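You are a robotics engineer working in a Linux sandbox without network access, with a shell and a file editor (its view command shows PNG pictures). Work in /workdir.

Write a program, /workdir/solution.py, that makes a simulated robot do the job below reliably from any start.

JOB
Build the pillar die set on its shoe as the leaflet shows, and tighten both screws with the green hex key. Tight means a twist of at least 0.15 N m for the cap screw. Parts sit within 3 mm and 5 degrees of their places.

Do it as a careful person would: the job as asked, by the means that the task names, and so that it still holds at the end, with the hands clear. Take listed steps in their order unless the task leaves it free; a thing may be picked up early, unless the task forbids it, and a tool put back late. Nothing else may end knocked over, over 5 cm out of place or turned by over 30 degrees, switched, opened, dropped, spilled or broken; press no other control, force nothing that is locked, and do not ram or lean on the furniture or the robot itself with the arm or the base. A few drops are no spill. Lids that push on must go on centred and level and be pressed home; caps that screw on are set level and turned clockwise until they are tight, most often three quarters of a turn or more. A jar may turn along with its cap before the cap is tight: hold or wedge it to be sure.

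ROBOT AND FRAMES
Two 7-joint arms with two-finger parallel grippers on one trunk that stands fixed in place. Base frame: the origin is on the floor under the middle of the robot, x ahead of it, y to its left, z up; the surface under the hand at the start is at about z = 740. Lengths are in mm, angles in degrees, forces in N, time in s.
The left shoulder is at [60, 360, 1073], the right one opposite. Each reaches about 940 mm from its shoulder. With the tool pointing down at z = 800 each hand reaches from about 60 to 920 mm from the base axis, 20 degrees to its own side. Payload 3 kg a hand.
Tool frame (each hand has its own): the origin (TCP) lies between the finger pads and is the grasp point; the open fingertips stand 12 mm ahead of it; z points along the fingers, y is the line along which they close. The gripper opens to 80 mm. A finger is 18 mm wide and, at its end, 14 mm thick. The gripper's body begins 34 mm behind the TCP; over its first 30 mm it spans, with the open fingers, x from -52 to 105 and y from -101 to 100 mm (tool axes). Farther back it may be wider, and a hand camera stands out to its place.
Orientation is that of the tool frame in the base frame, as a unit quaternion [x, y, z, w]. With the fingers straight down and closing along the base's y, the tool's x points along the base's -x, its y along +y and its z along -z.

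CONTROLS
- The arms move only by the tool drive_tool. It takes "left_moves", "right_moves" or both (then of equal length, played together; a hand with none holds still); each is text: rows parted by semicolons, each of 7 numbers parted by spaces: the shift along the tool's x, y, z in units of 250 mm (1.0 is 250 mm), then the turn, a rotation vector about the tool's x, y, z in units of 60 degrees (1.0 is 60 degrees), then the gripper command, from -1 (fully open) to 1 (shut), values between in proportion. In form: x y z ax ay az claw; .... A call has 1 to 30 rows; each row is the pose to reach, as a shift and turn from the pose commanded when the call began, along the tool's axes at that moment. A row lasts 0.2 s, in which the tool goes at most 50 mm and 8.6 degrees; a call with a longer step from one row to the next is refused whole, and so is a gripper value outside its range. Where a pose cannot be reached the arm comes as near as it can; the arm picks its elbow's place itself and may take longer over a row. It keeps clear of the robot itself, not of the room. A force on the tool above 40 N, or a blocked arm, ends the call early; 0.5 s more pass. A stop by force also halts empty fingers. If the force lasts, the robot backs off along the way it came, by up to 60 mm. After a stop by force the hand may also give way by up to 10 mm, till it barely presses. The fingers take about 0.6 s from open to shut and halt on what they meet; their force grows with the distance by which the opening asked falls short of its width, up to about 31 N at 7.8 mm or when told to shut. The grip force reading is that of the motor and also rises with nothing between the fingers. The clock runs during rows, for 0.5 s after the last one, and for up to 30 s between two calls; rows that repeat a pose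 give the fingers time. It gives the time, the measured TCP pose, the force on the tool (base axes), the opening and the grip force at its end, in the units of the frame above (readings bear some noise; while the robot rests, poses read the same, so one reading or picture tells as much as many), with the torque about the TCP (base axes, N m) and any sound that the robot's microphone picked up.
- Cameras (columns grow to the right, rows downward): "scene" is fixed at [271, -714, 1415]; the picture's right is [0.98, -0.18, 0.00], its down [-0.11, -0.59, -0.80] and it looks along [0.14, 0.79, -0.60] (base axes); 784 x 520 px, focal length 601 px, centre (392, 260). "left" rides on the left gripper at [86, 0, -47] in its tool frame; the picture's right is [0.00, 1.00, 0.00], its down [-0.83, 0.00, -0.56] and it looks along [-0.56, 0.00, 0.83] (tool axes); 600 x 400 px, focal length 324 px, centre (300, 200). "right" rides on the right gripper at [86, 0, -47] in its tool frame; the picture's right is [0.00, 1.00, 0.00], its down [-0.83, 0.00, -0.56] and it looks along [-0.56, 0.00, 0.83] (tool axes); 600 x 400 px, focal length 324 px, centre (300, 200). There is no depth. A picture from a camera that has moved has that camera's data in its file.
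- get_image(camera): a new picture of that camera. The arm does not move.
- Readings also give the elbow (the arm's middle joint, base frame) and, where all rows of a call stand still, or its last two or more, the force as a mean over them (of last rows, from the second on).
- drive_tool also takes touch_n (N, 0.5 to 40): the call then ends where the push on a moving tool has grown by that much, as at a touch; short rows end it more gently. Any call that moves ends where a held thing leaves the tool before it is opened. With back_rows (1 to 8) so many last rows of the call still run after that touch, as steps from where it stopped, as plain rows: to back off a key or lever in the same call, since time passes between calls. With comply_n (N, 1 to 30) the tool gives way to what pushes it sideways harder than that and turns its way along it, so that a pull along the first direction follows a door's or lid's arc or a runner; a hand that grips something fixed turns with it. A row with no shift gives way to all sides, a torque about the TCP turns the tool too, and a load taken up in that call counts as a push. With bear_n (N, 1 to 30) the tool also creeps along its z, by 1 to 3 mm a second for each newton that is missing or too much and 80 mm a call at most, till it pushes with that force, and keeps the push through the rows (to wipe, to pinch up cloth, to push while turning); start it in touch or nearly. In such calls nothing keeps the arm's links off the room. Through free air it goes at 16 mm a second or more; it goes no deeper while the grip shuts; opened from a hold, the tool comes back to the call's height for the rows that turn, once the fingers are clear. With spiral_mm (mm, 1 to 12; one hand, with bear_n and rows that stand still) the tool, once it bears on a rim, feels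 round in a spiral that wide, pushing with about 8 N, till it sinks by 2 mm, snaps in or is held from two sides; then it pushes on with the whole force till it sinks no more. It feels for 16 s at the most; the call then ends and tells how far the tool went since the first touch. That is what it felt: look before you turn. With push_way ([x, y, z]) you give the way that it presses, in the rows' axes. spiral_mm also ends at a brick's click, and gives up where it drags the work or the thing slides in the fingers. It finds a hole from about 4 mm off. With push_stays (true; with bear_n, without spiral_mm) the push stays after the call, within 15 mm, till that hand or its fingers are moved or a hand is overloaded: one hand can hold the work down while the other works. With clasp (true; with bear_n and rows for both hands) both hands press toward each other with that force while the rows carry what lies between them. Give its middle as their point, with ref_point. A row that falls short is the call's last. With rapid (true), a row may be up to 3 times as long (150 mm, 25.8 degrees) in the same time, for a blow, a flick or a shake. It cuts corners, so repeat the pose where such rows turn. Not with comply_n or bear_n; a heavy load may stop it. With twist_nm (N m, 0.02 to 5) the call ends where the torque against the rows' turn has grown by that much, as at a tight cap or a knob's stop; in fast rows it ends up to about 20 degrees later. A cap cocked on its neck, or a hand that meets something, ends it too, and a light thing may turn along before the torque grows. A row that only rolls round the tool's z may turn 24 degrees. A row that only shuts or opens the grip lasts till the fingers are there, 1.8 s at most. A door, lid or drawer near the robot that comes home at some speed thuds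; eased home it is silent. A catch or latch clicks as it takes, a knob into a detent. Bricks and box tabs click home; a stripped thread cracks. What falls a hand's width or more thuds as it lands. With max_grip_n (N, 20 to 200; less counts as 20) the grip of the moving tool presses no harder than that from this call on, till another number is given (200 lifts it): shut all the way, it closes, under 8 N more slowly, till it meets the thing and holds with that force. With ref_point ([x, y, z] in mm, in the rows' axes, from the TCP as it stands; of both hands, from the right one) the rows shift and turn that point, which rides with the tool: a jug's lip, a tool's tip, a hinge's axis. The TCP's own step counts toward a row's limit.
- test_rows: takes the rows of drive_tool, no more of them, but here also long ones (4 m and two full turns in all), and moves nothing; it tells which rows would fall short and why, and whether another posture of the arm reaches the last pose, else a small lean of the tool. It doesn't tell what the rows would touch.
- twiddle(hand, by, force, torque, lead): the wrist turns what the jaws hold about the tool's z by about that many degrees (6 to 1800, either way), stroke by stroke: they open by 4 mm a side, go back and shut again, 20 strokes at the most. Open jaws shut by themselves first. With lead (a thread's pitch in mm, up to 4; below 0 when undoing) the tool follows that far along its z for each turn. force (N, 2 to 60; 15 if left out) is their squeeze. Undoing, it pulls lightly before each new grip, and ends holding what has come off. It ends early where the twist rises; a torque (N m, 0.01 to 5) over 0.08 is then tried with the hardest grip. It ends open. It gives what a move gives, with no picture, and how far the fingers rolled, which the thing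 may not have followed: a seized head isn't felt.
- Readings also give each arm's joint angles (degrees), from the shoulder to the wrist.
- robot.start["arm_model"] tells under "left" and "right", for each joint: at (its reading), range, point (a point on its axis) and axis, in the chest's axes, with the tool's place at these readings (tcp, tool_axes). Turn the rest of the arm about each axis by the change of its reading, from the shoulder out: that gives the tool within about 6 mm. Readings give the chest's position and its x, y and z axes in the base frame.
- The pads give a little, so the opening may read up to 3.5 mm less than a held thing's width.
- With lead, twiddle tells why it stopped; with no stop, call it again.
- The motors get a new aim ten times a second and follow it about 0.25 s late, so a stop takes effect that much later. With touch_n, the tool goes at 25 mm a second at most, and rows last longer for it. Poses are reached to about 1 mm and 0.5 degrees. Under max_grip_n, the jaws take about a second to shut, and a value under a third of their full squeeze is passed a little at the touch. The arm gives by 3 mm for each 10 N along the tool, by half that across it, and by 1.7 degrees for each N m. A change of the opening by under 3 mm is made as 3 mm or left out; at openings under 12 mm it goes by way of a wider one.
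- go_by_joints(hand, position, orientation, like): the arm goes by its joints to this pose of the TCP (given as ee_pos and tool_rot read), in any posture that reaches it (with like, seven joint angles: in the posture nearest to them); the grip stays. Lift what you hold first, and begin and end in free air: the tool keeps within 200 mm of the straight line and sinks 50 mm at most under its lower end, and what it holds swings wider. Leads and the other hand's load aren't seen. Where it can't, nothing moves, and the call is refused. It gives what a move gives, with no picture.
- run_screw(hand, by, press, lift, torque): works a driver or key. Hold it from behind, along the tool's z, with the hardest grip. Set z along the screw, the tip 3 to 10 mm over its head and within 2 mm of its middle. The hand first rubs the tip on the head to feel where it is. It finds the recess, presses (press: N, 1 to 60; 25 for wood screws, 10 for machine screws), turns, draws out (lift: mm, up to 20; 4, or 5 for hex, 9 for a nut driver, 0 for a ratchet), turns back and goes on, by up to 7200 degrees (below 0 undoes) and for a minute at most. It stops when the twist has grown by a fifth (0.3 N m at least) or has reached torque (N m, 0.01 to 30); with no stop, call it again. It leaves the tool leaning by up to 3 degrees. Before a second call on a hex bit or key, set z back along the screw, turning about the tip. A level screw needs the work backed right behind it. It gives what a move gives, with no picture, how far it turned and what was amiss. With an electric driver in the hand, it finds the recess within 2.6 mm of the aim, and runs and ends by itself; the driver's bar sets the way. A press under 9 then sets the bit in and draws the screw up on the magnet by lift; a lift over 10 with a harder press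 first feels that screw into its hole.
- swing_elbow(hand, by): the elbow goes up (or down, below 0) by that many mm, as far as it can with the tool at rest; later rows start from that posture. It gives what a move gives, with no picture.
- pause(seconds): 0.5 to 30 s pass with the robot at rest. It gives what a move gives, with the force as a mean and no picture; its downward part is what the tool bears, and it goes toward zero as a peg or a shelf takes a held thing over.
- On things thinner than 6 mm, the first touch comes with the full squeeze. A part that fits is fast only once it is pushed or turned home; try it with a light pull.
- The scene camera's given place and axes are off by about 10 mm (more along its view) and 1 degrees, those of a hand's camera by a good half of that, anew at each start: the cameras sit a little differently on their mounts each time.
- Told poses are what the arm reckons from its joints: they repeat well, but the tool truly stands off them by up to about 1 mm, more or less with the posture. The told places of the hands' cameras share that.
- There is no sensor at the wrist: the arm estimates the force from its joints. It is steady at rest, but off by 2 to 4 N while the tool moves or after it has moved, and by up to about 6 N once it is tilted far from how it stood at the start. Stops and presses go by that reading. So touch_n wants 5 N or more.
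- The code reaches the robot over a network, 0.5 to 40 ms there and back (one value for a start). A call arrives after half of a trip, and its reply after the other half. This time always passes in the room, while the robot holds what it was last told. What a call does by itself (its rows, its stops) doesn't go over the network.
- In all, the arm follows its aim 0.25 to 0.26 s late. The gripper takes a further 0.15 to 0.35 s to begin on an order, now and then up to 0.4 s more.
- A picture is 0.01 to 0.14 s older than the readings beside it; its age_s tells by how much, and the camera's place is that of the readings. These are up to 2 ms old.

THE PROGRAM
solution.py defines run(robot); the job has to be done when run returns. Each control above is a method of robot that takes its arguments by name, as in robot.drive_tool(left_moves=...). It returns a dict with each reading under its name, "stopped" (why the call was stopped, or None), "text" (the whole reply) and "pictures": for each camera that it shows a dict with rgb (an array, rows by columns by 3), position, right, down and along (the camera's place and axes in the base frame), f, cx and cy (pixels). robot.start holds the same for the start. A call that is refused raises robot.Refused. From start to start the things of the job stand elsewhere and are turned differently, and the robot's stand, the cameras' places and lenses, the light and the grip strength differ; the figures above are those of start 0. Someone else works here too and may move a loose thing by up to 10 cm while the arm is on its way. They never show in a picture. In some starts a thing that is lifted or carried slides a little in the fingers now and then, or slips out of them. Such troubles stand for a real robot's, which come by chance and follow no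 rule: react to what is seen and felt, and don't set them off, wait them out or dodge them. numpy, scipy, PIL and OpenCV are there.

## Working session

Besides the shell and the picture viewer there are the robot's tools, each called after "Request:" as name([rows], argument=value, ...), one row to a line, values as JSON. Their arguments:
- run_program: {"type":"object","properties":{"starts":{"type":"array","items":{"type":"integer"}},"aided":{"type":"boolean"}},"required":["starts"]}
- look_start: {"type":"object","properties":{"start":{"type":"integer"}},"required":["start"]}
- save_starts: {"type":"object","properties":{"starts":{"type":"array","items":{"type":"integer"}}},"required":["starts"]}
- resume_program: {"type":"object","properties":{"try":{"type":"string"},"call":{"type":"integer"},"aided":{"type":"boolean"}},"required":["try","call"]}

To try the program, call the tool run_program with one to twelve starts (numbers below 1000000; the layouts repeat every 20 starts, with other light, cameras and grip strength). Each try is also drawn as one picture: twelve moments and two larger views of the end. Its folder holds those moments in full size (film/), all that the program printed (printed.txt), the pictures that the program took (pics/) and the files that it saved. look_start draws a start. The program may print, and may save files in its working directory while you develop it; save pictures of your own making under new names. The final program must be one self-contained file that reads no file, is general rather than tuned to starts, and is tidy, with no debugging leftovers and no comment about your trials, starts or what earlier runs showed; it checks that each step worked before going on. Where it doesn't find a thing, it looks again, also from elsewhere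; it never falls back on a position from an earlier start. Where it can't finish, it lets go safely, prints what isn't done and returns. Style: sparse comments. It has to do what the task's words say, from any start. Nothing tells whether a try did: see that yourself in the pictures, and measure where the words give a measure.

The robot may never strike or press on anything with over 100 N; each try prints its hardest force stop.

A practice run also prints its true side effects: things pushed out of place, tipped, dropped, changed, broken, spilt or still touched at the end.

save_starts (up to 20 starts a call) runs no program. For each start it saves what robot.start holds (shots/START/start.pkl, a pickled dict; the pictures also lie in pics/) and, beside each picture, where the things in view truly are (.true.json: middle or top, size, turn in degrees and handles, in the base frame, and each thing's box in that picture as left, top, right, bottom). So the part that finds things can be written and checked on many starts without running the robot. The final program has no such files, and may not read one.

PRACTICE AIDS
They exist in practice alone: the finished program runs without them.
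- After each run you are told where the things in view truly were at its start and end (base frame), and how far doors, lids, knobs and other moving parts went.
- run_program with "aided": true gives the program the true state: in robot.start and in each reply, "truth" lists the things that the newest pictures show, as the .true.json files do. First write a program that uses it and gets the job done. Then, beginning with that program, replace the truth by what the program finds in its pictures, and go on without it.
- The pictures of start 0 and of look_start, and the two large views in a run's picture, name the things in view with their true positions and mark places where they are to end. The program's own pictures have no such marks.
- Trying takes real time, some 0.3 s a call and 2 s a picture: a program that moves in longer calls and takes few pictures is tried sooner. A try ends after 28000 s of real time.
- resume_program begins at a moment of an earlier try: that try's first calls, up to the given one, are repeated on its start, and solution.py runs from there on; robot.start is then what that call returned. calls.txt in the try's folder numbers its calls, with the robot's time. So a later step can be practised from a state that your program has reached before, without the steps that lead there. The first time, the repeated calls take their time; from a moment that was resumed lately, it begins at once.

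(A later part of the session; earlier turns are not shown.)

```bash
cd /workdir/dev; cat src/44_scene.py src/46_plan.py
```

```text
# ---------------------------------------------------------------- what is known of the table

RACKS = Shape(*BOARD.solids[1:], step=4)
RACK_SEATS = {DOWEL: [pose([RACK_X, y, 23.5]) for y in (143, 177)], PILLAR: [pose([RACK_X, y, 57]) for y in (217, 262)],
              KEY: [shifted(turn(Z, 90), [RACK_X, KEY_Y, 66])]}


def leaflet_in(search):
    """The leaflet's pose, by the white edge on which it stands."""
    x, y = np.mgrid[100:460:4, -520:521:4]
    total, count = search.mean('white', np.stack([x, y, 0 * x + TABLE], -1), search.views)
    white, guesses = (total / (count + 0.3)).astype(np.float32), []
    u, v = np.mgrid[-160:161:4, -240:241:4]
    for yaw in range(-36, 37, 2):
        behind, along, _ = apply(turn(Z, -yaw), np.stack([u, v, 0 * u], -1)).transpose(2, 0, 1)
        edge = np.sign(behind) * (np.abs(behind) < 20) * (np.abs(along) < 210)
        response = cv2.filter2D(white, -1, (2 * edge / np.abs(edge).sum()).astype(np.float32), borderType=cv2.BORDER_CONSTANT) * (x > 140)
        guesses.append((response.max(), shifted(turn(Z, yaw), [x.flat[response.argmax()] - 6, y.flat[response.argmax()], TABLE])))
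    contrast, foot = max(guesses, key=first)
    note('leaflet', contrast, foot[:3, 3], heading(foot[:3, 0]))  # dev
    return [(LEAFLET, foot @ turn(Y, 30))] if contrast > 0.25 else []


class Scene:
    """Keeps track of the parts, and looks for those whose place isn't known."""

    def __init__(self, cell):
        self.cell = cell
        self.shoe = pose([*SHOE_AT, 0])
        self.leaflet = []
        self.parts = [Part(kind) for kind in (KEY, PILLAR, PILLAR, DOWEL, DOWEL, TOP_PLATE, SPRING, SPRING, BRIDGE, BUSH, BUSH,
                                              SHANK_PLATE, DIE_PLATE, PUNCH, SCREW, SCREW, BUTTON)]
        self.key = self.parts[0]

    def assembly(self, without=None):
        return [(SHOE, self.shoe)] + [(p.kind.shape, p.pose) for p in self.parts if p.fitted and p is not without]

    def loose(self, without=None):
        return [(p.kind.shape, p.pose) for p in self.parts if p.pose is not None and not p.fitted and p is not without]

    def things(self, without=None):
        return [(RACKS, np.eye(4)), (NEST, np.eye(4))] + self.leaflet + self.assembly(without) + self.loose(without)

    def guides(self, step):
        return [p for p in self.parts if p.fitted and p.kind is step.guide and (not p.kind.round or p.pose[1, 3] * step.y >= 0)]

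    def relief(self, without=None, more=()):
        return Relief([(BOARD, np.eye(4)), (SURROUNDINGS, np.eye(4)), *more] + self.things(without))

    def update(self):
        self.cell.relief = self.relief()

    def refit(self, views, newcomers=(), sinking=None):
        """Fits the assembly's parts and some new bodies (shape, pose, prior) to the views; gives the new bodies' poses."""
        fitted = [p for p in self.parts if p.fitted]
        free = [(p.kind.shape, p.pose, stiffness([0.5, 0.5, 0.6 if p is sinking else 0.1], 1 if p.kind.round else 0.5))
                for p in fitted]
        fixed = [(SHOE, self.shoe), (BOARD, np.eye(4))]
        poses = adjust(views, [*newcomers, *free], fixed, [(NEST, np.eye(4))] + self.loose(), (4, 3, 2, 2, 2))
        note('   refit', [(p.kind.name[-6:], round(gap(p.pose, T)[0], 1), round(gap(p.pose, T)[1], 1)) for p, T in zip(fitted, poses[len(newcomers):]) if max(gap(p.pose, T)) > 0.7])  # dev
        sketch(views, [(b[0], T) for b, T in zip([*newcomers, *free], poses)] + fixed)  # dev
        for part, T in zip(fitted, poses[len(newcomers):]):
            part.pose = T
        return poses[:len(newcomers)]

    def verify(self, part, views):
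        if support(part.kind.shape, part.pose, views, self.assembly(part)) < 0.45:
            part.fitted = False
            raise Lost(f'the {part.kind.name} has left its place')

    def forget(self, part):
        part.last, part.pose = part.pose, None
        part.fitted = part.sought = part.missed = False
        self.update()

    def search(self, views, part):
        return Search(views, self.things(part), self.relief(part))

    def survey(self, arm, calibrating=False):
        """Pictures of the arm's half of the table."""
        self.cell.park(self.cell.other(arm))
        views = []
        for distance in (290, 350, 420):
            for pitch in (32, 0, 8, -8, 16) if calibrating else (16,):
                views += self.cell.look(arm, np.array([[-10.0, 0, 10]]), [distance], views, pitches=(pitch,))
            if not calibrating or calibrate(arm, views):
                break
        else:
            raise Lost(f'the {arm.side} camera could not be calibrated')
        outer = []
        for x, y in ((-100, 140), (70, 150), (60, 280), (-100, 280)):
            outer += self.cell.look(arm, np.array([[x, y * arm.sign, 10.0]]), [310], outer)
        if calibrating:
            calibrate(arm, views + outer)
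            balance(arm, views + outer)
        return views + outer

    def set_up(self):
        overview = find_board(self.cell)
        views = self.survey(self.cell.arms[0], True) + self.survey(self.cell.arms[1], True)
        overview.relocate()
        self.leaflet = leaflet_in(Search(views + [overview], self.things(), None))
        self.shoe = fit(SHOE, self.shoe, views, stiffness([2, 2, 0.01], [0.01, 0.01, 1]), [(NEST, np.eye(4))], (3, 2, 2))[0]
        for part in self.parts:
            merit, T = self.spot(part, views)
            part.pose = T if merit > LIKELY else None
        self.update()

    def spot(self, part, views, middle=(0, 0), reach=(270, 420), hint=None):
        """Looks for a loose part in the views, first where it should be; gives the merit and the pose of the best find."""
        search = self.search(views, part)
        taken = [p.pose for p in self.parts if p is not part and p.pose is not None]
        for seat in RACK_SEATS.get(part.kind, ()):
            if all(gap(seat, T)[0] > 8 for T in taken) and (np.abs(seat[:2, 3] - middle) <= reach).all():
                merit, T = search.seated(part.kind, seat)
                if merit > LIKELY:
                    note('racked', part.kind.name, round(merit, 2), T[:3, 3], angle(T[:3, 2], Z).round(1))  # dev
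                    return merit, T
        merit, T = search.find(part.kind, middle, reach, [] if hint is None else [hint])
        note('spot', part.kind.name, round(merit, 2), None if T is None else (T[:3, 3], angle(T[:3, 2], Z).round(1)), [v.index for v in views])  # dev
        return merit, T

    def close_views(self, point, distance, count):
        arm = self.cell.nearer(point)
        points, views = point + 12 * np.vstack([np.eye(3), -np.eye(3)[:2]]), []
        for _ in range(count):
            views += self.cell.look(arm, points, [distance], views, self.things())
        return views

    def rounds(self, last):
        """Ever wider looks for a part that was last seen there: the views, the middle of their ground and its reach."""
        views, near = [], np.zeros(2) if last is None else last[:2, 3]
        if last is not None:
            views = self.close_views(np.r_[near, 10], 300, 3)
            yield views, near, (180, 180)
        for arm in sorted(self.cell.arms, key=lambda arm: -arm.sign * near[1]):
            views = views + self.survey(arm)
            yield views, (0, 0), (270, 420)
        for x, y in ((-150, 0), (190, 0), (-90, 430), (-90, -430), (130, 430), (130, -430), (330, 350), (330, -350)):
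            yield self.close_views(np.array([x, y, 0.0]), 330, 2), (x, y), (200, 200)

    def hunt(self, part):
        """Looks for a part till it is sure of it. One that was only missed in a view counts as still there if it is nowhere else."""
        part.sought, best = True, (LIKELY, None)
        for views, middle, reach in self.rounds(part.last):
            self.review(views)
            merit, T = self.spot(part, views, middle, reach, part.last)
            if DOUBTFUL < merit < SURE:
                merit, T = self.spot(part, self.close_views(T[:3, 3], 210, 3), T[:2, 3], (24, 24), T)
            best = max(best, (merit, T), key=first)
            if merit > CLEAR:
                break
        part.missed &= best[1] is None
        part.pose = part.last if part.missed else best[1]
        self.update()

    def review(self, views, without=None):
        """Forgets the loose parts that the views should show and don't; tells whether there were any."""
        gone = [p for p in self.parts if p.pose is not None and not (p.fitted or p.missed or p is without)
                and Search(views, self.things(p), None).absent(p.kind, p.pose)]
        for part in gone:
            note('absent', part.kind.name, part.pose[:3, 3], [v.index for v in views])  # dev
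            self.forget(part)
            part.missed = True
        return bool(gone)

    def loose_ones(self, kind):
        """The unfitted parts of a kind, after a look for all parts whose places aren't known."""
        while lost := [p for p in self.parts if p.pose is None and not p.sought]:
            self.hunt(lost[0])
        spare = [p for p in self.parts if p.kind is kind and not p.fitted]
        if all(p.pose is None for p in spare):
            self.hunt(spare[0])
        if all(p.pose is None for p in spare):
            raise Lost(f'the {kind.name} was not found')
        return [p for p in spare if p.pose is not None]
# ---------------------------------------------------------------- choosing grips

ACROSS, ALONG, AXIAL = turn(Z, 90) @ DOWN, DOWN, turn(X, 90) @ DOWN

# Where the pads may take a part: the way they close, the middle between them, the width, a cost.
SITES = {
    DOWEL: [(ALONG, z * Z, 10, 0) for z in (17, 11, 0)],
    PILLAR: [(ALONG, z * Z, 16, 0) for z in (46, 34, 18, 0)],
    DIE_PLATE: [(ACROSS, y * Y, 52, abs(y) / 12) for y in (0, -16, 16)] + [(AXIAL, 18 * X, 12, 3)],
    BUTTON: [(ALONG, z * Z, 21.6, 0) for z in (6, 0)] + [(AXIAL, 0 * Z, 20, 3)],
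    BRIDGE: [(ACROSS, [0, y, 5.6], 28, abs(y) / 20) for y in (0, -14, 14, -27, 27)] + [(ALONG, 5.6 * Z, 76, 1.5)]
            + [(ALONG, -3 * Z, 73.5, 2)] + [(AXIAL, y * Y, 18, 3) for y in (-27, 27)] + [(ACROSS, [0, y, -4], 19.5, 1) for y in (-27, 27)],
    SPRING: [(ALONG, z * Z, 30, 0) for z in (19, 12, 0)] + [(AXIAL, 0 * Z, 50, 3)],
    BUSH: [(ALONG, z * Z, 23.6, 0) for z in (10, 4)] + [(ALONG, -12.5 * Z, 30.5, 1.5), (AXIAL, 0 * Z, 30, 3)],
    TOP_PLATE: [(ACROSS, y * Y, 52, abs(y) / 8) for y in (0, -16, 16)] + [(AXIAL, 18 * X, 14, 3)],
    PUNCH: [(ALONG, 18.2 * Z, 17.8, 0), (ALONG, 0 * Z, 11.6, 0.5), (ALONG, -8 * Z, 11.6, 1), (AXIAL, 0 * Z, 45, 3)],
    SHANK_PLATE: [(ACROSS, [0, y, -12], 30, abs(y) / 14) for y in (0, -20, 20)] + [(ALONG, -12 * Z, 76, 2.5)]
                 + [(way, 9 * Z, 20, 1.5) for way in (ACROSS, ALONG)],
    SCREW: [(ALONG, 10 * Z, 12.9, 0), (ALONG, -6 * Z, 7.2, 2), (AXIAL, 0 * Z, 28, 3)],
    KEY: [(ACROSS, 42.4 * Z, 16, 0), (ALONG, 42.4 * Z, 70, 1), (ALONG, 8 * Z, 6.4, 2)],
}
OFFSETS = (0, 2), (0, 6.5), (0, 9), (0, 12.5), (0, 14), (-5, 5), (5, 5), (-6, 8), (6, 8), (-7, 10), (7, 10)
PAD = np.array([(x, 0, z) for x in np.arange(-8.5, 9) for z in np.arange(-7.5, 12)])
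FINGERTIPS = FINGER_SKIN[FINGER_SKIN[:, 2] > -35]


@dataclass
class Grip:
    """The tool's pose in the part's frame. The jaws may come down aside of it and push the part over as they close."""
    tool: np.ndarray
    width: float
    cost: float
    aside: float = 0


@dataclass
class Reach:
    """A way for an arm to stand at a part: the tool's pose, the part's, the joints, and how far the jaws may open."""
    cost: float
    tool: np.ndarray = None
    part: np.ndarray = None
    joints: np.ndarray = None
    opening: float = 0


@dataclass
class Plan:
    cost: float
    arm: Arm = None
    grip: Grip = None
    pick: Reach = None
    place: Reach = None


def fingers_at(width):
    return np.vstack([apply(F, FINGERTIPS) for F in finger_poses(width)])


@functools.cache
def grips(kind):
    found = []
    for way, point, width, cost in SITES[kind]:
        for roll, (x, z) in itertools.product(range(-180, 180, 6), OFFSETS):
            T = shifted(way, point) @ turn(Y, roll) @ pose([-x, 0, -z])
            distances = np.max([kind.shape.distance(apply(T, PAD + side * width / 2 * Y)) for side in (-1, 1)], axis=0)
            touch = PAD[distances < max(distances.min(), 0) + 0.12]
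            span = np.linalg.norm(np.ptp(touch, axis=0)) if distances.min() < 0.8 else 0
            if (span > 5.5 and kind.shape.distance(apply(T, fingers_at(width))).min() > -0.6
                    and kind.shape.distance(apply(T, HAND_SKIN[HAND_SKIN[:, 2] > -115])).min() > 4):
                lever = np.linalg.norm(apply(T, touch.mean(0)) - kind.weight_at)
                depth = np.minimum(9 - np.abs(touch[:, 0]), 12 - touch[:, 2]).max()
                found.append(Grip(T, width, cost + 14 / span + 4 / depth - 0.5 + abs(touch[:, 0].mean()) / 8 + 0.2 * lever / span))
    return found + [Grip(g.tool, g.width, g.cost + 2, aside) for g in found for aside in (-7, 7) if not kind.round and g.width < 56]


def pinches(kind, place):
    """Grips on any two opposite sides of a part as it lies; they serve to get it out of a tight place."""
    points, found = apply(place, skin(kind.shape, max(kind.shape.radius / 14, 1.2))), []
    low, high = points[:, 2].min(), points[:, 2].max()
    for yaw, tilt in itertools.product(range(0, 180, 10), (0, -12, 12, -26, 26)):
        R = turn(Z, yaw) @ turn(Y, tilt) @ DOWN
        for x, tips in itertools.product(np.linspace(-1, 1, 19) * (kind.shape.radius + 2), np.arange(high - 4, max(low, high - 20), -1.5)):
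            T = shifted(R, np.r_[place[:2, 3] + x * unit(R[:2, 0]), tips + 12 * -R[2, 2] + 9 * abs(R[2, 0])])
            local = apply(inv(T), points)
            outside = np.maximum(np.abs(local[:, 0]) - 9, local[:, 2] - 12)
            held = local[outside < -1]
            width = np.ptp(held[:, 1]) if len(held) > 20 else 0
            if 5 < width < 72 and np.ptp(local[outside < 1, 1]) < width + 1.2:
                a, b = held[held[:, 1] < held[:, 1].min() + 0.6], held[held[:, 1] > held[:, 1].max() - 0.6]
                skew = np.maximum(np.maximum(a.min(0) - b.max(0), b.min(0) - a.max(0)), 0)[::2].max() / width
                middle = (a.mean(0) + b.mean(0)) / 2
                lever = np.linalg.norm(apply(T, middle)[:2] - apply(place, kind.weight_at)[:2])
                cost = 2 + 10 * skew + lever / 8 + 6 / max(12 - middle[2], 1) + 4 / max(9 - abs(middle[0]), 1)
                found += [Grip(inv(place) @ T @ pose(middle * Y) @ turn(Z, flip), width, cost) for flip in (0, 180) if skew < 0.25]
    return found


def tilt_cost(tools):
    tilt, slant = np.degrees(np.arccos(np.clip(-tools[..., 2, 2], -1, 1))), np.degrees(np.arcsin(np.abs(tools[..., 2, 1]).clip(0, 1)))
    return np.where((tilt < 62) & (slant < 32), (tilt / 36) ** 2 + (slant / 20) ** 2, np.inf)


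def crowding(relief, tools, width, aside):
    """For each tool pose, a cost for how little room the gripper has there, and the jaws' opening."""
    costs, openings = np.full((2, len(tools)), np.inf), np.zeros(len(tools))
    left = np.flatnonzero(relief.headroom(spread(tools, fingers_at(width)), 1) > 1.2)
    for penalty, play, beside in ((3.5, 2.5, 1), (1.2, 4, 2), (0, 7, 4)):
        opening = min(width + 2 * (play + abs(aside)), 80)
        left = left[relief.headroom(spread(tools[left], fingers_at(opening)), beside) > 1.2]
        costs[0, left], openings[left] = penalty, opening
    left = np.flatnonzero(openings)
    for penalty, beside, above in ((3.5, 4, 1.6), (1.2, 8, 4), (0, 11, 6)):
        left = left[relief.headroom(spread(tools[left], HAND_SKIN), beside) > above]
        costs[1, left] = penalty
    return 0.7 * costs.max(0) + 0.3 * costs.sum(0), openings


def reaches(cell, arms, relief, places, extra, grip, weight, bound, aside=0):
    """For each arm the cheapest way to hold the grip with the part at one of the places."""
    tools = places @ grip.tool @ pose(aside * Y)
    cost = extra + weight * tilt_cost(tools)
    some = np.flatnonzero(cost < bound)
    penalty, openings = crowding(relief, tools[some], grip.width, aside)
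    cost, best = cost[some] + penalty, {arm: Reach(bound) for arm in arms}
    for k, arm in itertools.product(np.argsort(cost)[:40], arms):
        if cost[k] + 0.3 < best[arm].cost:
            joints, strain = cell.posture(arm, tools[some[k]], moving=0.3)
            total = cost[k] + strain + cell.misgivings(arm, tools[some[k]])
            if total < best[arm].cost and (lifted := arm.follow(joints, raised(tools[some[k]], 200))) is not None:
                total += max(arm.linkage.strain(lifted).clip(max=12) - 4, 0) + cell.cramp(arm, lifted) / 2
                best[arm] = min(best[arm], Reach(total, tools[some[k]], places[some[k]], joints, openings[k]), key=lambda reach: reach.cost)
    return best


def plan_move(cell, relief, starts, choice, places, extra, bound, weight=1.3, spared=None):
    """The cheapest grip that takes a part from one of the starts to one of the places, each of which has an extra cost."""
    floors = [(g.cost + tilt_cost(starts @ g.tool).min(), (extra + weight * tilt_cost(places @ g.tool)).min(), g) for g in choice]
    best, idle = Plan(bound), [arm for arm in cell.arms if arm.load is None and arm is not spared]
    for to_pick, to_place, grip in sorted(floors, key=lambda floor: floor[0] + floor[1]):
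        if to_pick + to_place + 0.8 > best.cost:
            break
        picks = reaches(cell, idle, relief, starts, grip.cost, grip, 1, best.cost - to_place - 0.4, grip.aside)
        arms = [arm for arm in idle if picks[arm].tool is not None]
        if arms:
            for arm, place in reaches(cell, arms, relief, places, extra, grip, weight, best.cost - min(picks[a].cost for a in arms)).items():
                if place.tool is not None and picks[arm].cost + place.cost < best.cost:
                    best = Plan(picks[arm].cost + place.cost, arm, grip, picks[arm], place)
    return best if best.arm else None


def free_spots(relief, near, count=5):
    """Level places on the board with the most room round them."""
    flat = (relief.height == 0).astype(np.uint8)
    room = cv2.distanceTransform((relief.height <= 0).astype(np.uint8), cv2.DIST_L2, 5)
    x, y = np.mgrid[:flat.shape[0], :flat.shape[1]] + relief.ORIGIN[:, None, None]
    worth = (np.minimum(room, 70) - np.hypot(x - near[0], y - near[1]) / 25) * (cv2.distanceTransform(flat, cv2.DIST_L2, 5) > 42)
    spots = []
    while len(spots) < count and worth.max() > 0:
        spots.append(np.array([x.flat[worth.argmax()], y.flat[worth.argmax()], 0.0]))
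        worth[np.hypot(x - spots[-1][0], y - spots[-1][1]) < 35] = 0
    return spots


def grounded(kind, T):
    return pose(-Z * (kind.shape.corners @ T[2, :3]).min(), T[:3, :3])


def leaning(kind, rest):
    """Turns in which the part may be let go so that it comes to that rest, with their costs."""
    corners = apply(rest, kind.shape.corners)
    foot = corners[corners[:, 2] < corners[:, 2].min() + 0.3] - apply(rest, kind.weight_at)
    sides = (Y, foot[:, 0].max()), (-Y, -foot[:, 0].min()), (X, -foot[:, 1].min()), (-X, foot[:, 1].max())
    return [(rest, 0)] + [(turn(axis, lean) @ rest, lean / 8) for axis, side in sides for lean in (6, 12, 18)
                          if lean <= 0.45 * np.degrees(np.arctan2(side, -foot[0, 2]))]
```

```bash
cd /workdir/dev; cat src/50_job.py src/60_run.py
```

```text
# ---------------------------------------------------------------- taking, fitting and putting down

class Fitter:
    def __init__(self, cell, scene):
        self.cell, self.scene = cell, scene

    def hover(self, arm, T, reach):
        self.cell.travel(arm, T, arm.follow(reach.joints, T))

    def grasp(self, part, plan, wary):
        arm, scene, shape = plan.arm, self.scene, part.kind.shape
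        arm.jaws(plan.pick.opening)
        self.hover(arm, shifted(plan.pick.tool, 50 * Z), plan.pick)
        views = [arm.view(self.cell.other(arm).gripper())]
        others = [(BOARD, np.eye(4))] + scene.things(part)
        T = fit(shape, plan.pick.part, views, stiffness([2, 2, 0.5], [1.5, 1.5, 4]), others, (7, 5, 4, 3, 2, 2))[0]
        note('sighted', part.kind.name, round(support(shape, T, views, others), 2), twist_between(plan.pick.part, T) * [1, 1, 1, 57.3, 57.3, 57.3], views[0].index)  # dev
        if wary and support(shape, T, views, others) < 0.3 or misfit(part.kind, T, plan.pick.part)[0] > 5:
            scene.forget(part)
            raise Trouble(f'the {part.kind.name} is not where it was')
        if wary and scene.review(views, part):
            raise Trouble(f'something has moved near the {part.kind.name}')
        goal = T @ inv(plan.pick.part) @ plan.pick.tool
        goal = shifted(goal, (plan.pick.tool[2, 3] - goal[2, 3]) / 2 * Z)
        scene.forget(part)
        stopped = arm.move(shifted(goal, 30 * Z), 15) or arm.move(shifted(goal, 5 * Z), 5, touch_n=7) or arm.move(goal, 1.5, touch_n=6)
        if stopped and arm.tool[2, 3] > goal[2, 3] + 2.5:
            raise Trouble(f'something is in the way at the {part.kind.name}')
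        if stopped:
            arm.move(shifted(goal, (arm.tool[2, 3] + 0.5 - goal[2, 3]) * Z))
        arm.jaws(0)
        part.in_hand = inv(arm.tool) @ T
        part.in_hand[1, 3] = inv(plan.grip.tool)[1, 3]
        note('gripped', part.kind.name, 'want', round(plan.grip.width, 1), 'got', arm.width, 'off', twist_between(goal, arm.tool)[:3])  # dev
        arm.load = part
        return -4.5 < arm.width - plan.grip.width < 2.5 and arm.width > 2

    def take(self, part, plan, wary):
        if not self.grasp(part, plan, wary) or plan.arm.shift(22 * Z, 6):
            self.let_go(plan.arm, plan.pick.opening, 0)
            self.scene.forget(part)
            raise Trouble(f'the {part.kind.name} could not be lifted')

    def let_go(self, arm, opening, rise):
        part, arm.load = arm.load, None
        part.pose = arm.tool @ part.in_hand
        arm.jaws(max(opening, arm.width + 5))
        arm.rest()
        arm.shift(12 * Z, 4)
        arm.shift(rise * Z, 25)

    def watch(self, arm, points, earlier):
        """A view of the points from the other hand, from the side."""
        return self.cell.look(self.cell.other(arm), points, (205, 250, 310), earlier, self.scene.assembly() + arm.gripper(),
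                              (-36, -24, -12, 0), partner=arm)

    def gauge(self, arm, views):
        """Measures how the part sits in the hand, and where its guides stand; gives the change in mm and degrees."""
        part, scene = arm.load, self.scene
        shape, around = part.kind.shape, scene.assembly()
        prior = stiffness([2, 0.8, 2], [1, 3, 1], arm.tool)

        def tried(x, z, roll):
            T = arm.tool @ shifted(turn(Y, roll), [x, 0, z]) @ part.in_hand
            T = fit(shape, T, views, prior, around, (8, 6, 4, 3, 2))[0]
            return support(shape, T, views, around), T

        best = tried(0, 0, 0)
        note('   in hand', round(best[0], 2), twist_between(part.in_hand, inv(arm.tool) @ best[1]) * [1, 1, 1, 57.3, 57.3, 57.3])  # dev
        if best[0] < 0.55:
            others = [tried(*start) for start in itertools.product((-5, 0, 5), (-5, 0, 5, 10), (-24, -10, 0, 10, 24))]
            best = max([(best[0] + 0.07, best[1])] + others, key=first)
        T, = scene.refit(views, [(shape, best[1], prior)])
        note('   gauged', [round(support(shape, T, [v], around), 2) for v in views], twist_between(part.in_hand, inv(arm.tool) @ T) * [1, 1, 1, 57.3, 57.3, 57.3], [round(float(v.camera[:3, 2] @ arm.tool[:3, 1]), 2) for v in views], [int(v.project(T[:3, 3])[1]) for v in views])  # dev
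        change = misfit(part.kind, part.in_hand, inv(arm.tool) @ T)
        part.in_hand = inv(arm.tool) @ T
        return change

    def insert(self, step, part, plan):
        arm, scene, cell = plan.arm, self.scene, self.cell
        watcher, release = cell.other(arm), plan.place.part[2, 3]
        spin = inv(way_in(scene, step, release)) @ plan.place.part

        def tool_at(z):
            return way_in(scene, step, z) @ spin @ inv(part.in_hand)

        def height():
            return (arm.tool @ part.in_hand)[2, 3]

        def both_views():
            return [arm.view()] + [watcher.view(arm.gripper()) for _ in side]

        def measure(views):
            change, tool = self.gauge(arm, views), tool_at(release)
            if gap(tool, plan.place.tool)[1] > 8 and (angle(tool[:3, 2], -Z) > 64 or arm.follow(arm.joints, tool) is None):
                raise Trouble(f'the {step} has turned in the fingers')
            return change

        self.hover(arm, tool_at(step.entry + 20), plan.place)
        arm.bound_for = [plan.place.joints, arm.joints]
        own = [arm.view()]
        mouth = apply(way_in(scene, step, step.entry), part.kind.skin[part.kind.skin[:, 2] < part.kind.bottom + 12])
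        side = self.watch(arm, np.vstack([mouth, mouth + 20 * Z])[::3], own)
        change = measure(own + side)
        for attempt in range(4):
            arm.move(tool_at(step.entry + 7), 10, touch_n=8)
            if attempt or max(change) > 2.5:
                measure(both_views())
            arm.move(tool_at(step.entry + 3), 4, touch_n=8)
            room = cell.relief.headroom(apply(tool_at(release), np.vstack([fingers_at(arm.width), HAND_SKIN])), 1)
            lowest = max(release + max(1.2 - room, 0), step.seat)
            if arm.move(tool_at(lowest), 2.5, touch_n=7) and attempt and height() > lowest + 3:
                note('   stopped at', round(height(), 1))  # dev
                arm.feel_for_hole(9, 4)
                note('   spiralled', arm.said.splitlines()[-4:])  # dev
            note('lowered', step, 'to', round(height(), 1), 'aim', round(lowest, 1), 'F', arm.force, 'off', twist_between(tool_at(height()), arm.tool)[:2])  # dev
            if height() < min(lowest + 3, step.entry - 1) or attempt and height() < step.entry - 6:
                break
        else:
            raise Trouble(f'the {step} does not go in')
        self.let_go(arm, plan.place.opening, step.entry - step.seat + 15)
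        views = both_views()
        arm.bound_for = []
        if not self.confirm(step, part, views):
            raise Trouble(f'the {step} is not on its seat')

    def confirm(self, step, part, views, least=0.38):
        """Tells whether the part has come to its seat; takes more views where these leave a doubt."""
        scene, shape, seat = self.scene, part.kind.shape, way_in(self.scene, step, step.seat)
        around, prior = scene.assembly() + [(BOARD, np.eye(4))], stiffness([0.8, 0.8, 2], 1.5)
        part.last, part.pose = seat, None
        for enough in (0.5, least):
            if enough == least or not views:
                self.cell.relief = scene.relief(more=[(shape, way_in(scene, step, step.entry))])
                views = views + scene.close_views(apply(seat, part.kind.top * Z), 190, 2)
            adjust(views, [], around, [(shape, seat)], (3, 2))
            starts = wobbles(part.kind, seat) + [way_in(scene, step, z) for z in np.arange(step.seat + 3, step.entry + 1, 3)]
            fits = [fit(shape, start, views, prior, around, (3, 3, 2))[0] for start in starts]
            tries = [(support(shape, T, views, around), T) for T in fits]
            merit, T = max(tries, key=lambda tried: tried[0] + 0.07 * is_seated(part.kind, tried[1], seat))
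            note('confirm', step, round(merit, 2), T[:3, 3], 'lean', T[:2, 2] * 57.3, 'yaw', round(heading(T[:3, 0]), 1), 'profile', [(int(T[2, 3].round()), round(float(m), 2)) for m, T in tries[:5]])  # dev
            seated = merit > enough and is_seated(part.kind, T, seat)
            if seated and merit < CLEAR:
                seated = scene.search(views, part).find(part.kind, seat[:2, 3], (50, 50))[0] < SURE
            if seated:
                part.pose, = scene.refit(views, [(shape, T, prior)])
                part.fitted, step.part = part is not scene.key, part
                break
        if not seated and merit > CLEAR:
            part.pose = T
        scene.update()
        return seated

    def set_down(self, part, plan):
        arm = plan.arm
        self.hover(arm, shifted(plan.place.part @ inv(part.in_hand), 30 * Z), plan.place)
        self.gauge(arm, [arm.view()])
        goal = plan.place.part @ inv(part.in_hand)
        goal = shifted(goal, Z * max(0.6 - apply(goal, fingers_at(plan.place.opening))[:, 2].min(), 0))
        if arm.move(shifted(goal, 4 * Z), 5, touch_n=7) or arm.move(goal, 1.5, touch_n=6):
            arm.shift(0.6 * Z)
        self.let_go(arm, plan.place.opening, 40)
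        self.scene.forget(part)

    def push(self, part, arm, start, stroke):
        note('PUSH', part.kind.name, arm.side, start[:3, 3], stroke)  # dev
        arm.jaws(0)
        self.cell.travel(arm, shifted(start, 40 * Z))
        if not (arm.move(shifted(start, 15 * Z), 10) or arm.move(start, 2.5, touch_n=7)):
            arm.move(shifted(start, stroke), 4, touch_n=10)
            arm.move(shifted(arm.tool, -4 * unit(stroke)))
            part.pose = shifted(part.pose, stroke)
        arm.shift(50 * Z, 15)
        arm.jaws(80)
        self.scene.forget(part)

    def move_past_key(self, step, part):
        """The far hand holds the hex key up out of the way while the near one moves the part to open ground."""
        scene, key, plan = self.scene, self.scene.key, None
        stands = alike(KEY, key.pose)
        hold = plan_move(self.cell, scene.relief(key), stands, grips(KEY), stands, np.zeros(len(stands)), 20,
                         spared=self.cell.nearer(part.pose[:3, 3]))
        if hold:
            note('HOLD KEY', show(hold))  # dev
            hold.place = hold.pick
            self.take(key, hold, False)
            try:
                self.cell.park(hold.arm)
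                if plan := plan_setting_down(scene, step, part, HOPELESS):
                    note('PLAN past key', show(plan))  # dev
                    self.take(part, plan, False)
                    self.set_down(part, plan)
            finally:
                self.insert(HOLDER, key, hold)
        return plan is not None

    def free(self, step, part):
        """Gets a part out of a place where no grip has room."""
        key = self.scene.key
        by_key = part is not key and key.pose is not None and gap(key.pose, part.pose)[0] < 150
        if push := plan_push(self.scene, part):
            self.push(part, *push)
        elif not (by_key and self.move_past_key(step, part)):
            raise Lost(f'there is no room to take the {part.kind.name}')

    def square_up(self, step):
        """Draws the screwed-up plates back to the middle, where the tightening has pushed them round."""
        scene, plate = self.scene, step.part
        home = shifted(scene.shoe, (plate.pose[2, 3] - scene.shoe[2, 3]) * Z)
        for _ in range(3):
            note('SQUARE', misfit(plate.kind, plate.pose, home), [(p.kind.name[-6:], p.pose[:3, 3]) for p in scene.parts if p.kind in (BUSH, TOP_PLATE, SCREW)])  # dev
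            choice = [grip for grip in grips(plate.kind) if grip.width > 25 and not grip.aside]
            starts, was = alike(plate.kind, plate.pose), plate.pose
            plan = plan_move(self.cell, scene.relief(plate), starts, choice, starts, np.zeros(len(starts)), 14)
            if plan is None or max(misfit(plate.kind, was, home)) < 1.4:
                return
            try:
                gripped = self.grasp(plate, plan, False)
                back = turn(Z, 90 - (heading(was[:3, 0]) - heading(home[:3, 0]) + 90) % 180)
                change = shifted(back, home[:3, 3] - apply(back, was[:3, 3]))
                if gripped:
                    plan.arm.move(change @ plan.arm.tool, 0.7, touch_n=12)
                    for part in scene.parts:
                        if part.fitted and part.kind in (TOP_PLATE, PUNCH, SCREW):
                            part.pose = change @ part.pose
                    was = change @ was
                self.let_go(plan.arm, plan.pick.opening, 40)
            except Trouble as trouble:
                note('TROUBLE', trouble)  # dev
                self.recover()
            plate.pose, plate.fitted = was, True
            scene.update()
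            if views := scene.close_views(was[:3, 3], 200, 2):
                scene.refit(views)
                scene.verify(plate, views)

    def recover(self):
        """Brings both hands up into free air, empty."""
        for arm in self.cell.arms:
            arm.bound_for = []
            points = np.vstack([fingers_at(arm.width)] + ([apply(arm.load.in_hand, arm.load.kind.skin)] if arm.load else []))
            room = self.cell.relief.headroom(apply(arm.tool, points), 10)
            with contextlib.suppress(Trouble):
                if room < 60:
                    arm.shift(min(60 - room, 120) * Z, 10)
        for arm in self.cell.arms:
            for _ in range(3):
                with contextlib.suppress(Trouble):
                    if arm.load and (plan := plan_getting_rid(self.scene, arm)):
                        self.set_down(arm.load, plan)
            if arm.load:
                raise Lost(f'there is no place to put the {arm.load.kind.name} down')

    def build(self, step):
        self.cell.mishaps = []
        for attempt in range(12):
            plan, lifted = None, False
            try:
                parts = self.scene.loose_ones(step.kind)
                choice = plan_step(self.scene, step, parts)
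                if choice is None:
                    self.free(step, parts[attempt % len(parts)])
                    continue
                part, plan, fits = choice
                note('PLAN', step, part.pose[:3, 3], angle(part.pose[:3, 2], Z).round(), 'fit' if fits else 'SET DOWN', show(plan))  # dev
                self.take(part, plan, attempt < 3)
                lifted = True
                if fits:
                    return self.insert(step, part, plan)
                self.set_down(part, plan)
            except Trouble as trouble:
                note('TROUBLE', trouble)  # dev
                fell = lifted and fits and part.pose is None and plan.arm.load is None and plan.arm.claw > 0.9
                if plan and not fell:
                    self.cell.mishaps.append((plan.arm, plan.place.tool if lifted else plan.pick.tool))
                self.recover()
                if fell and gap(part.last, way_in(self.scene, step, step.seat))[0] < 150 and self.confirm(step, part, [], 0.45):
                    return
                if len(self.cell.mishaps) > 6:
                    break
        raise Lost(f'the {step} would not go in')
# ---------------------------------------------------------------- the job

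class Job:
    def __init__(self, robot):
        self.cell = Cell(robot)
        self.scene = Scene(self.cell)
        self.steps = leaflet_steps()
        self.fitter = Fitter(self.cell, self.scene)
        self.driver = Screwdriver(self.fitter)

    def carry_out(self):
        if not RESUME:  # dev
            self.scene.set_up()  # dev
        self.scene.set_up()  # final
        for step in self.steps:
            if step.part:  # dev
                continue  # dev
            checkpoint(self, str(step))  # dev
            self.fitter.build(step)
        checkpoint(self, 'built')  # dev
        self.driver.tighten(*self.steps[-2:])
        checkpoint(self, 'tight')  # dev
        self.fitter.square_up(self.steps[-3])

    def undone(self):
        missing = [f'fitting the {step}' for step in self.steps if step.part is None or not step.part.fitted]
        missing += [f'tightening the {step}' for step in self.steps if step.kind is SCREW and not step.tight]
        return missing + ['putting the hex key back'] * (self.scene.key.last is not None and not self.driver.key_is_home())


def run(robot):
    job = Job(robot)  # final
    job = started(robot)  # dev
    setbacks = Trouble, Lost, robot.Refused
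    try:
        job.carry_out()
    except Exception as setback:
        note(_tb.format_exc())  # dev
        print(f'Stopped: {setback}.')
        with contextlib.suppress(*setbacks):
            job.fitter.recover()
    with contextlib.suppress(*setbacks):
        job.cell.withdraw()
    print('Not done: ' + ', '.join(job.undone()) + '.' if job.undone() else 'The die set is built and both screws are tight.')
```

```bash
cd /workdir/dev; cat src/48_steps.py src/52_screws.py
```

```text
# ---------------------------------------------------------------- the leaflet's steps

@dataclass(eq=False)
class Step:
    """A part goes into or over its guide. Entry and seat are heights of its centre; it may be let go up to drop above the seat."""
    kind: Kind
    guide: Kind
    y: float
    entry: float
    seat: float
    drop: float
    part: Part = None
    socket: float = 0
    tight: bool = False

    def __str__(self):
        return self.kind.name + (' on the left' if self.y > 0 else ' on the right' if self.y < 0 else '')


def leaflet_steps():
    rows = ((DOWEL, None, DOWEL_Y, 44.5, 30.5, 6), (DIE_PLATE, DOWEL, 0, 59, 28, 6), (BUTTON, DIE_PLATE, 0, 44, 32, 6),
            (BRIDGE, DOWEL, 0, 62, 43, 6), (PILLAR, None, PILLAR_Y, 78, 59, 6), (SPRING, PILLAR, PILLAR_Y, 140, 47, 40),
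            (BUSH, PILLAR, PILLAR_Y, 130, 87, 24), (TOP_PLATE, PILLAR, 0, 122, 85, 6), (PUNCH, TOP_PLATE, 0, 114.5, 78.5, 22),
            (SHANK_PLATE, TOP_PLATE, 0, 119.5, 111, 3), (SCREW, SHANK_PLATE, DOWEL_Y, 120, 105, 6))
    return [Step(kind, guide, side, *heights) for kind, guide, y, *heights in rows for side in sorted({y, -y}, reverse=True)]


HOLDER = Step(KEY, None, 0, 85, 66, 3)

# Costs: of one more move, of the worst fitting that is tried, of a place from which a part can't be fitted, of the worst move at all.
DETOUR, DEAR, NO_NEARER, HOPELESS = 10, 14, 24, 38
PUSH_GAP = 4


def at_height(T, z):
    return shifted(T, T[:3, 2] * (z - T[2, 3]) / T[2, 2])


def way_in(scene, step, z):
    """The part's pose, by its guides as they were measured, when its centre is at that height."""
    if step.kind is KEY:
        return at_height(RACK_SEATS[KEY][0], z)
    guides = [p.pose for p in scene.guides(step)] or [scene.shoe]
    if step.guide is None or not step.guide.round:
        along = guides[0][:3, 1] * np.sign(guides[0][1, 1])
        return at_height(pose(guides[0][:3, 3] + step.y * along, swing(Y, along * [1, 1, 0])[:3, :3]), z)
    if len(guides) == 1:
        return at_height(pose(guides[0][:3, 3], swing(Z, guides[0][:3, 2])[:3, :3]), z)
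    a, b = sorted((at_height(T, z + step.kind.bottom)[:3, 3] for T in guides), key=lambda p: p[1])
    return at_height(shifted(swing(Y, b - a), (a + b) / 2), z)


def plan_fitting(scene, step, relief, starts, bound):
    drops = np.linspace(0, step.drop, int(step.drop / 4) + 2)
    turns = [S for S in step.kind.symmetries() if S[2, 2] > 0]
    places = np.array([way_in(scene, step, step.seat + drop) @ S for drop in drops for S in turns])
    extra = np.repeat(drops * (0.05 + 0.9 / step.drop), len(turns))
    return plan_move(scene.cell, relief, alike(step.kind, starts), grips(step.kind), places, extra, bound)


def alike(kind, poses):
    return (np.reshape(poses, (-1, 1, 4, 4)) @ kind.symmetries()).reshape(-1, 4, 4)


def onward_costs(scene, step, relief, places):
    """What it would cost to fit the part from each of the places; inf where it has no room."""
    room = relief.headroom(spread(places, step.kind.skin), 8) > -0.5
    costs = np.where(room, NO_NEARER, np.inf)
    plan = room.any() and plan_fitting(scene, step, relief, places[room][::5], DEAR)
    for k in np.flatnonzero(room) if plan else ():
        pick = reaches(scene.cell, [plan.arm], relief, alike(step.kind, places[k]), plan.grip.cost, plan.grip, 1, DEAR - plan.place.cost)
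        if pick[plan.arm].tool is not None:
            costs[k] = pick[plan.arm].cost + plan.place.cost
    return costs


def plan_setting_down(scene, step, part, bound):
    """A move to a free place on the board from which the part is easier to fit. Its cost includes the fitting."""
    relief, kind, places, extra = scene.relief(part), part.kind, [], []
    frames = np.array([shifted(turn(Z, yaw), spot) for spot in free_spots(relief, part.pose[:3, 3]) for yaw in range(0, 360, 30)])
    start, present = max(itertools.product(alike(kind, part.pose), kind.rests), key=lambda pair: pair[0][2, :3] @ pair[1][2, :3])
    for rest in kind.rests if len(frames) else ():
        if rest is present or kind.steady(rest):
            onward = onward_costs(scene, step, relief, frames @ grounded(kind, rest))
            in_the_open = np.linalg.norm(frames[:, :2, 3] - start[:2, 3], axis=1).min() < 25
            if rest is not present:
                onward[onward == NO_NEARER] = min(onward.min() + DETOUR, NO_NEARER)
            elif in_the_open:
                onward[onward == NO_NEARER] += DETOUR
            as_it_lies = [(rest @ swing(start[2, :3], rest[2, :3]), 2.5)] if rest is present else []
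            for T, cost in leaning(kind, rest) + as_it_lies:
                places.append(frames @ grounded(kind, T))
                extra.append(onward + cost + np.arange(len(frames)) / 100)
    if places:
        places, extra = np.concatenate(places), np.concatenate(extra)
        plan = plan_move(scene.cell, relief, alike(kind, start), grips(kind), places, extra, bound, 1)
        bound = plan.cost - 2 if plan else bound
        pinch = bound > DEAR and kind is not TOP_PLATE
        return pinch and plan_move(scene.cell, relief, start[None], pinches(kind, start), places, extra, bound, 1) or plan


def plan_getting_rid(scene, arm):
    """Where the arm can put down what it holds: at rest if the grip allows, else as it is held."""
    part, relief = arm.load, scene.cell.relief
    frames = np.array([shifted(turn(Z, yaw), spot) for spot in free_spots(relief, arm.tool[:3, 3]) for yaw in range(0, 360, 30)])
    turns = [(rest @ S, 0) for rest in part.kind.rests if part.kind.steady(rest) for S in part.kind.symmetries(30)]
    turns.append((arm.tool @ part.in_hand, 8))
    places = np.concatenate([frames @ shifted(grounded(part.kind, T), 2 * Z) for T, _ in turns]) if len(frames) else np.zeros((0, 4, 4))
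    grip, extra = Grip(inv(part.in_hand), arm.width, 0), np.repeat([cost for _, cost in turns], len(frames))
    place = reaches(scene.cell, [arm], relief, places, extra, grip, 1, 30)[arm]
    return None if place.tool is None else Plan(place.cost, arm, grip, None, place)


def grip_costs(kind, relief, T, shifts):
    """For each shift of a part, the cost of the easiest grip on it from straight above."""
    costs, offsets = np.full(len(shifts), float(DEAR)), np.array([pose(d) - pose() for d in shifts])
    for grip in (grip for grip in grips(kind) if not grip.aside):
        tools = T @ kind.symmetries(30) @ grip.tool
        for tool in tools[tools[:, 2, 2] < -0.997]:
            some = costs > grip.cost
            costs[some] = np.minimum(costs[some], grip.cost + crowding(relief, tool + offsets[some], grip.width, 0)[0])
    return costs


def push_starts(relief, points, middle, stroke):
    """The best tool poses from which the shut jaws slide the points by that stroke."""
    way, tips, strokes, options = turn(Z, heading(stroke)), fingers_at(0), np.outer(np.linspace(0, 1, 8), stroke), []
    local = apply(inv(way), points - middle * [1, 1, 0])
    for yaw, tilt, aside in itertools.product(range(0, 360, 15), (0, -9, 9), (0, -8, 8)):
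        R = turn(Z, yaw) @ turn(Y, tilt) @ DOWN
        ends = apply(R, tips[tips[:, 2] > -9])
        ahead = local[np.abs(local[:, 1] - aside) < ends[:, 1].max() - 2]
        T = shifted(way @ shifted(R, [ahead[:, 0].min(initial=0) - PUSH_GAP - ends[:, 0].max(), aside, 0]), middle * [1, 1, 0])
        T = shifted(T, Z * max(2 - relief.headroom(apply(T, tips) + strokes[:, None], 2).min(), local[:, 2].min() + 14 - T[2, 3]))
        met = np.mean(ahead[:, 2] > T[2, 3] + ends[:, 2].min() + 2) if len(ahead) else 0
        if met > 0.35 and relief.headroom(apply(T, HAND_SKIN) + strokes[:, None], 8).min() > 5:
            options.append((abs(tilt) / 10 + abs(aside) / 8 + abs(np.sin(np.radians(2 * yaw))) - 3 * met, T))
    return [T for _, T in sorted(options, key=first)[:6]]


def plan_push(scene, part):
    """A stroke of the shut jaws that slides a part with no room round it to a better place: the arm, its start, the shift."""
    relief, points = scene.relief(part), apply(part.pose, skin(part.kind.shape, 2.5))
    middle = apply(part.pose, part.kind.weight_at)
    strokes = np.array([length * turn(Z, heading(part.pose[:3, 1]) + yaw)[:3, 0]
                        for yaw in range(0, 360, 15) for length in (8, 11, 14, 17, 20, 24, 30, 42, 55)])
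    room = cv2.distanceTransform((relief.height < points[:, 2].max()).astype(np.uint8), cv2.DIST_L2, 5)
    costs = grip_costs(part.kind, relief, part.pose, strokes)
    costs -= np.minimum(room[tuple((middle[:2] + strokes[:, :2] - relief.ORIGIN).astype(int).T)], 70) / 15
    costs += 3 * (relief.at(middle + strokes, -10) < relief.at(middle) - 3)
    if not part.kind.round:
        costs += 5 * np.abs(np.sin(np.radians(2 * (heading(strokes.T) - heading(part.pose[:3, 1])))))
    for stroke in strokes[np.argsort(costs)]:
        if relief.headroom(points + np.outer(np.linspace(0, 1, 8), stroke)[:, None], -2).min() > -2.5:
            for T in push_starts(relief, points, middle, stroke):
                strain, arm = min(((scene.cell.posture(arm, T)[1], arm) for arm in scene.cell.arms), key=first)
                if strain < 6:
                    return arm, T, stroke


def plan_step(scene, step, parts):
    """Which of the parts to take and how, and whether that move fits it or only sets it down."""
    best, bound = None, DEAR
    for part in parts:
        plan = plan_fitting(scene, step, scene.relief(part), part.pose, bound)
        if plan:
            best, bound = (part, plan, True), plan.cost
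    bound = bound - 1.5 if best else HOPELESS
    for part in parts if bound > 6 else ():
        plan = plan_setting_down(scene, step, part, bound)
        if plan:
            best, bound = (part, plan, False), plan.cost
    return best
# ---------------------------------------------------------------- the screws

PITCH, ENGAGED, MOST_PROUD = 1.25, 2.3, 5.8
SOCKET_PLAY, WRIST_FROM, WRIST_TO = 6, 8, 316
KEY_GRIP = Grip(shifted(ACROSS, 42 * Z), 16, 0)


class Screwdriver:
    """Works the hex key: stroke by stroke, lifting it out of the screw's head to turn the wrist back."""

    def __init__(self, fitter):
        self.fitter, self.cell, self.scene = fitter, fitter.cell, fitter.scene
        self.key = self.scene.key
        self.plan = self.arm = None
        self.snug, self.error = 0, np.zeros(3)

    @property
    def tip(self):
        return apply(self.key.in_hand, KEY.bottom * Z)

    def key_is_home(self):
        return self.key.pose is not None and np.less(misfit(KEY, self.key.pose, RACK_SEATS[KEY][0]), (6, 22)).all()

    def put_back(self):
        """Stands the key in its holder, from the hand or from wherever it has got to."""
        if self.arm and self.arm.load:
            try:
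                self.fitter.insert(HOLDER, self.key, self.plan)
            except Trouble as trouble:
                note('TROUBLE', trouble)  # dev
                self.fitter.recover()
        self.scene.loose_ones(KEY)
        if not self.key_is_home():
            self.fitter.build(HOLDER)

    def take(self, wary):
        places = np.array([shifted(turn(Z, yaw), [*SHOE_AT, 180]) for yaw in range(0, 360, 30)])
        task = self.cell, self.scene.relief(self.key), alike(KEY, self.key.pose), [KEY_GRIP], places, np.zeros(len(places)), 20
        plan = plan_move(*task, spared=self.cell.other(self.cell.nearer(self.key.pose[:3, 3]))) or plan_move(*task)
        if plan is None:
            raise Lost('there is no room to take the hex key')
        note('PLAN key', show(plan))  # dev
        self.arm, self.plan = plan.arm, Plan(0, plan.arm, KEY_GRIP, place=plan.pick)
        self.cell.make_way(self.arm)
        self.fitter.take(self.key, plan, wary)
        self.snug = self.arm.width

    def above(self, screw, height, yaw):
        T = turn(Z, yaw) @ DOWN
        return shifted(T, apply(screw.pose, SCREW.top * Z) + height * Z - apply(T, self.tip) - self.error)

    def depth(self, screw):
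        return (apply(screw.pose, SCREW.top * Z) - apply(self.arm.tool, self.tip) - self.error)[2]

    def proud(self, step):
        plate, = self.scene.guides(step)
        return step.part.pose[2, 3] - plate.pose[2, 3] + 11.8

    def arrive(self, screw):
        """Comes over the screw across the plate, where the key shows against a light ground."""
        T = self.above(screw, 30, 0)
        self.cell.travel(self.arm, T, self.cell.posture(self.arm, T, moving=0.2)[0])

    def gauge_key(self, before, after):
        """Measures how the key sits in the fingers. It stands still in both views, while the ground behind it changes."""
        arm, twin = self.arm, copy.copy(before)
        twin.camera, twin.screens = after.camera, after.screens
        prior = stiffness([2, 0.8, 2], [1, 3, 1], arm.tool)
        T = fit(KEY.shape, arm.tool @ self.key.in_hand, [twin, after], prior, reaches=(8, 6, 4, 3, 2, 2))[0]
        note('   key', round(support(KEY.shape, T, [twin, after]), 2), apply(inv(arm.tool) @ T, KEY.bottom * Z), after.index, round(angle(T[:3, 2], -arm.tool[:3, 2]), 1))  # dev
        seen = support(KEY.shape, T, [twin, after]) > 0.45
        if seen:
            self.key.in_hand = inv(arm.tool) @ T
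        if not seen or angle(T[:3, 2], -arm.tool[:3, 2]) > 3 or abs(self.tip[0]) > 6:
            raise Trouble('the hex key has slid in the fingers')

    def wind_back(self, step):
        """Unwinds the wrist to suit the socket's heading. Views before and after tell where the tip and the screw are."""
        arm, key, screw = self.arm, self.key, step.part
        before = arm.view([(KEY.shape, arm.tool @ key.in_hand)])
        room = arm.wrist - WRIST_FROM + 3
        arm.roll((room + heading(arm.tool[:3, 0]) - step.socket) % 60 - room, 23, self.tip)
        after = arm.view()
        self.gauge_key(before, after)
        after.screens.append((KEY.shape, arm.tool @ key.in_hand))
        z = screw.pose[2, 3] + np.clip(self.proud(step), -0.3, MOST_PROUD) - self.proud(step)
        screw.pose = way_in(self.scene, replace(step, guide=TOP_PLATE), z)
        self.scene.refit([before, after], sinking=screw)
        self.scene.verify(*self.scene.guides(step), [before, after])
        self.error = apply(after.camera @ inv(arm.lens), self.tip) - apply(arm.tool, self.tip)

    def enter(self, screw, feel):
        """Tries the tip in the screw's head at several headings; tells whether it went in."""
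        arm, yaw = self.arm, heading(-self.arm.tool[:3, 0])
        for twist in (0, 30, 45, 15):
            if twist:
                arm.shift(3 * Z, 3)
            arm.move(self.above(screw, 2.5, yaw - twist), 10)
            arm.move(self.above(screw, -4.5, yaw - twist), 1.2, touch_n=7)
            self.say('down %d' % twist, screw)  # dev
            if self.depth(screw) < -2:
                screw.pose = shifted(screw.pose, min(-self.depth(screw), 2.5) * Z)
            if self.depth(screw) < ENGAGED and feel and twist == 15:
                arm.feel_for_hole(8, 2)
                self.say('felt', screw)  # dev
            if self.depth(screw) >= ENGAGED:
                return True
        return False

    def pried(self):
        return max(self.arm.width - self.snug, 0)

    def ease(self, degrees):
        """Rolls back into the socket's play, and further where the key has pried the jaws apart."""
        self.arm.roll(-degrees - 3 * self.pried(), 3, self.tip)

    def stops_again(self, screw):
        self.ease(7)
        stopped = self.arm.roll(min(24, WRIST_TO + 6 - self.arm.wrist), 2, self.tip, bear_n=7, twist_nm=0.3)
        self.say('proof', screw)  # dev
        return (bool(stopped) or self.pried() > 0.25) and self.depth(screw) >= ENGAGED

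    def stroke(self, step, to_the_end):
        """Turns as far as the wrist goes, slowly where the head nears the plate; tells whether the screw came tight."""
        arm, screw, start = self.arm, step.part, self.arm.wrist
        free = np.clip((self.proud(step) - 0.8) * 360 / PITCH, 0, WRIST_TO - start)
        stopped = free > 30 and arm.roll(free, 23, self.tip, bear_n=6, twist_nm=0.5)
        self.say('fast', screw)  # dev
        if to_the_end and not stopped and WRIST_TO - arm.wrist > 30:
            stopped = arm.roll(min(WRIST_TO - arm.wrist, 246), 8.4, self.tip, bear_n=7, twist_nm=0.35)
            self.say('slow', screw)  # dev
        screw.pose = shifted(screw.pose, -Z * PITCH * (arm.wrist - start) / 360)
        tight = bool(stopped) and self.stops_again(screw)
        step.socket = heading(arm.tool[:3, 0]) + SOCKET_PLAY + 3 * self.pried()
        self.ease(7 if stopped else 3)
        return tight

    def lift_out(self):
        """Draws the key out of the head; tells whether it came freely. One that sticks and lifts the top is rolled back."""
        arm, freely = self.arm, True
        for rise in (7, 5):
            arm.shift(rise * Z, 3)
            for _ in range(4):
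                if arm.force[2] < -4:
                    note('STUCK', arm.force)  # dev
                    arm.roll(-4, 1, self.tip)
                    freely = False
        arm.shift(22 * Z, 22)
        return freely

    def say(self, what, screw):  # dev
        arm = self.arm  # dev
        note('   S', what, 'tip', apply(arm.tool, self.tip), 'depth', round(self.depth(screw), 2), 'F', arm.force, 'M', arm.torque, 'yaw', round(heading(arm.tool[:3, 0]), 1), 'q7', arm.joints[6], 'w', arm.width, [l for l in arm.said.splitlines() if not l.startswith(('left', 'right', 'chest', 't:'))])  # dev

    def drive(self, step, leave):
        """Runs the screw in until it stands leave mm proud; with 0, until it is tight."""
        screw, misses, held_fast = step.part, 0, False
        if step.tight or leave and self.proud(step) < leave:
            return
        self.arrive(screw)
        for _ in range(16):
            self.wind_back(step)
            note('SCREW', step, screw.pose[:3, 3], 'proud', round(self.proud(step), 2), 'error', self.error, [(p.pose[:3, 3], round(heading(p.pose[:3, 0]), 1)) for p in self.scene.parts if p.kind in (TOP_PLATE, SHANK_PLATE)])  # dev
            step.tight = held_fast and self.proud(step) < 1
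            if step.tight or leave and self.proud(step) < leave:
                return
            entered = self.enter(screw, misses > 1)
            held_fast = entered and self.stroke(step, not leave)
            held_fast &= self.lift_out()
            misses = 0 if entered else misses + 1
            if misses > 3:
                break
            if misses:
                step.socket += 7.5
                self.arrive(screw)
        raise Trouble(f'the {step} does not tighten')

    def tighten(self, one, other):
        """Starts one screw so that the plate can't swing, then tightens the other, then the first."""
        try:
            for attempt in range(7):
                try:
                    self.put_back()
                    self.take(attempt < 2)
                    for step, leave in ((one, 3.3), (other, 0), (one, 0)):
                        self.drive(step, leave)
                    return
                except Trouble as trouble:
                    note('TROUBLE', trouble)  # dev
                    with contextlib.suppress(Trouble):
                        if self.arm and self.arm.load:
                            self.lift_out()
                        else:
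                            self.fitter.recover()
        finally:
            self.put_back()
```

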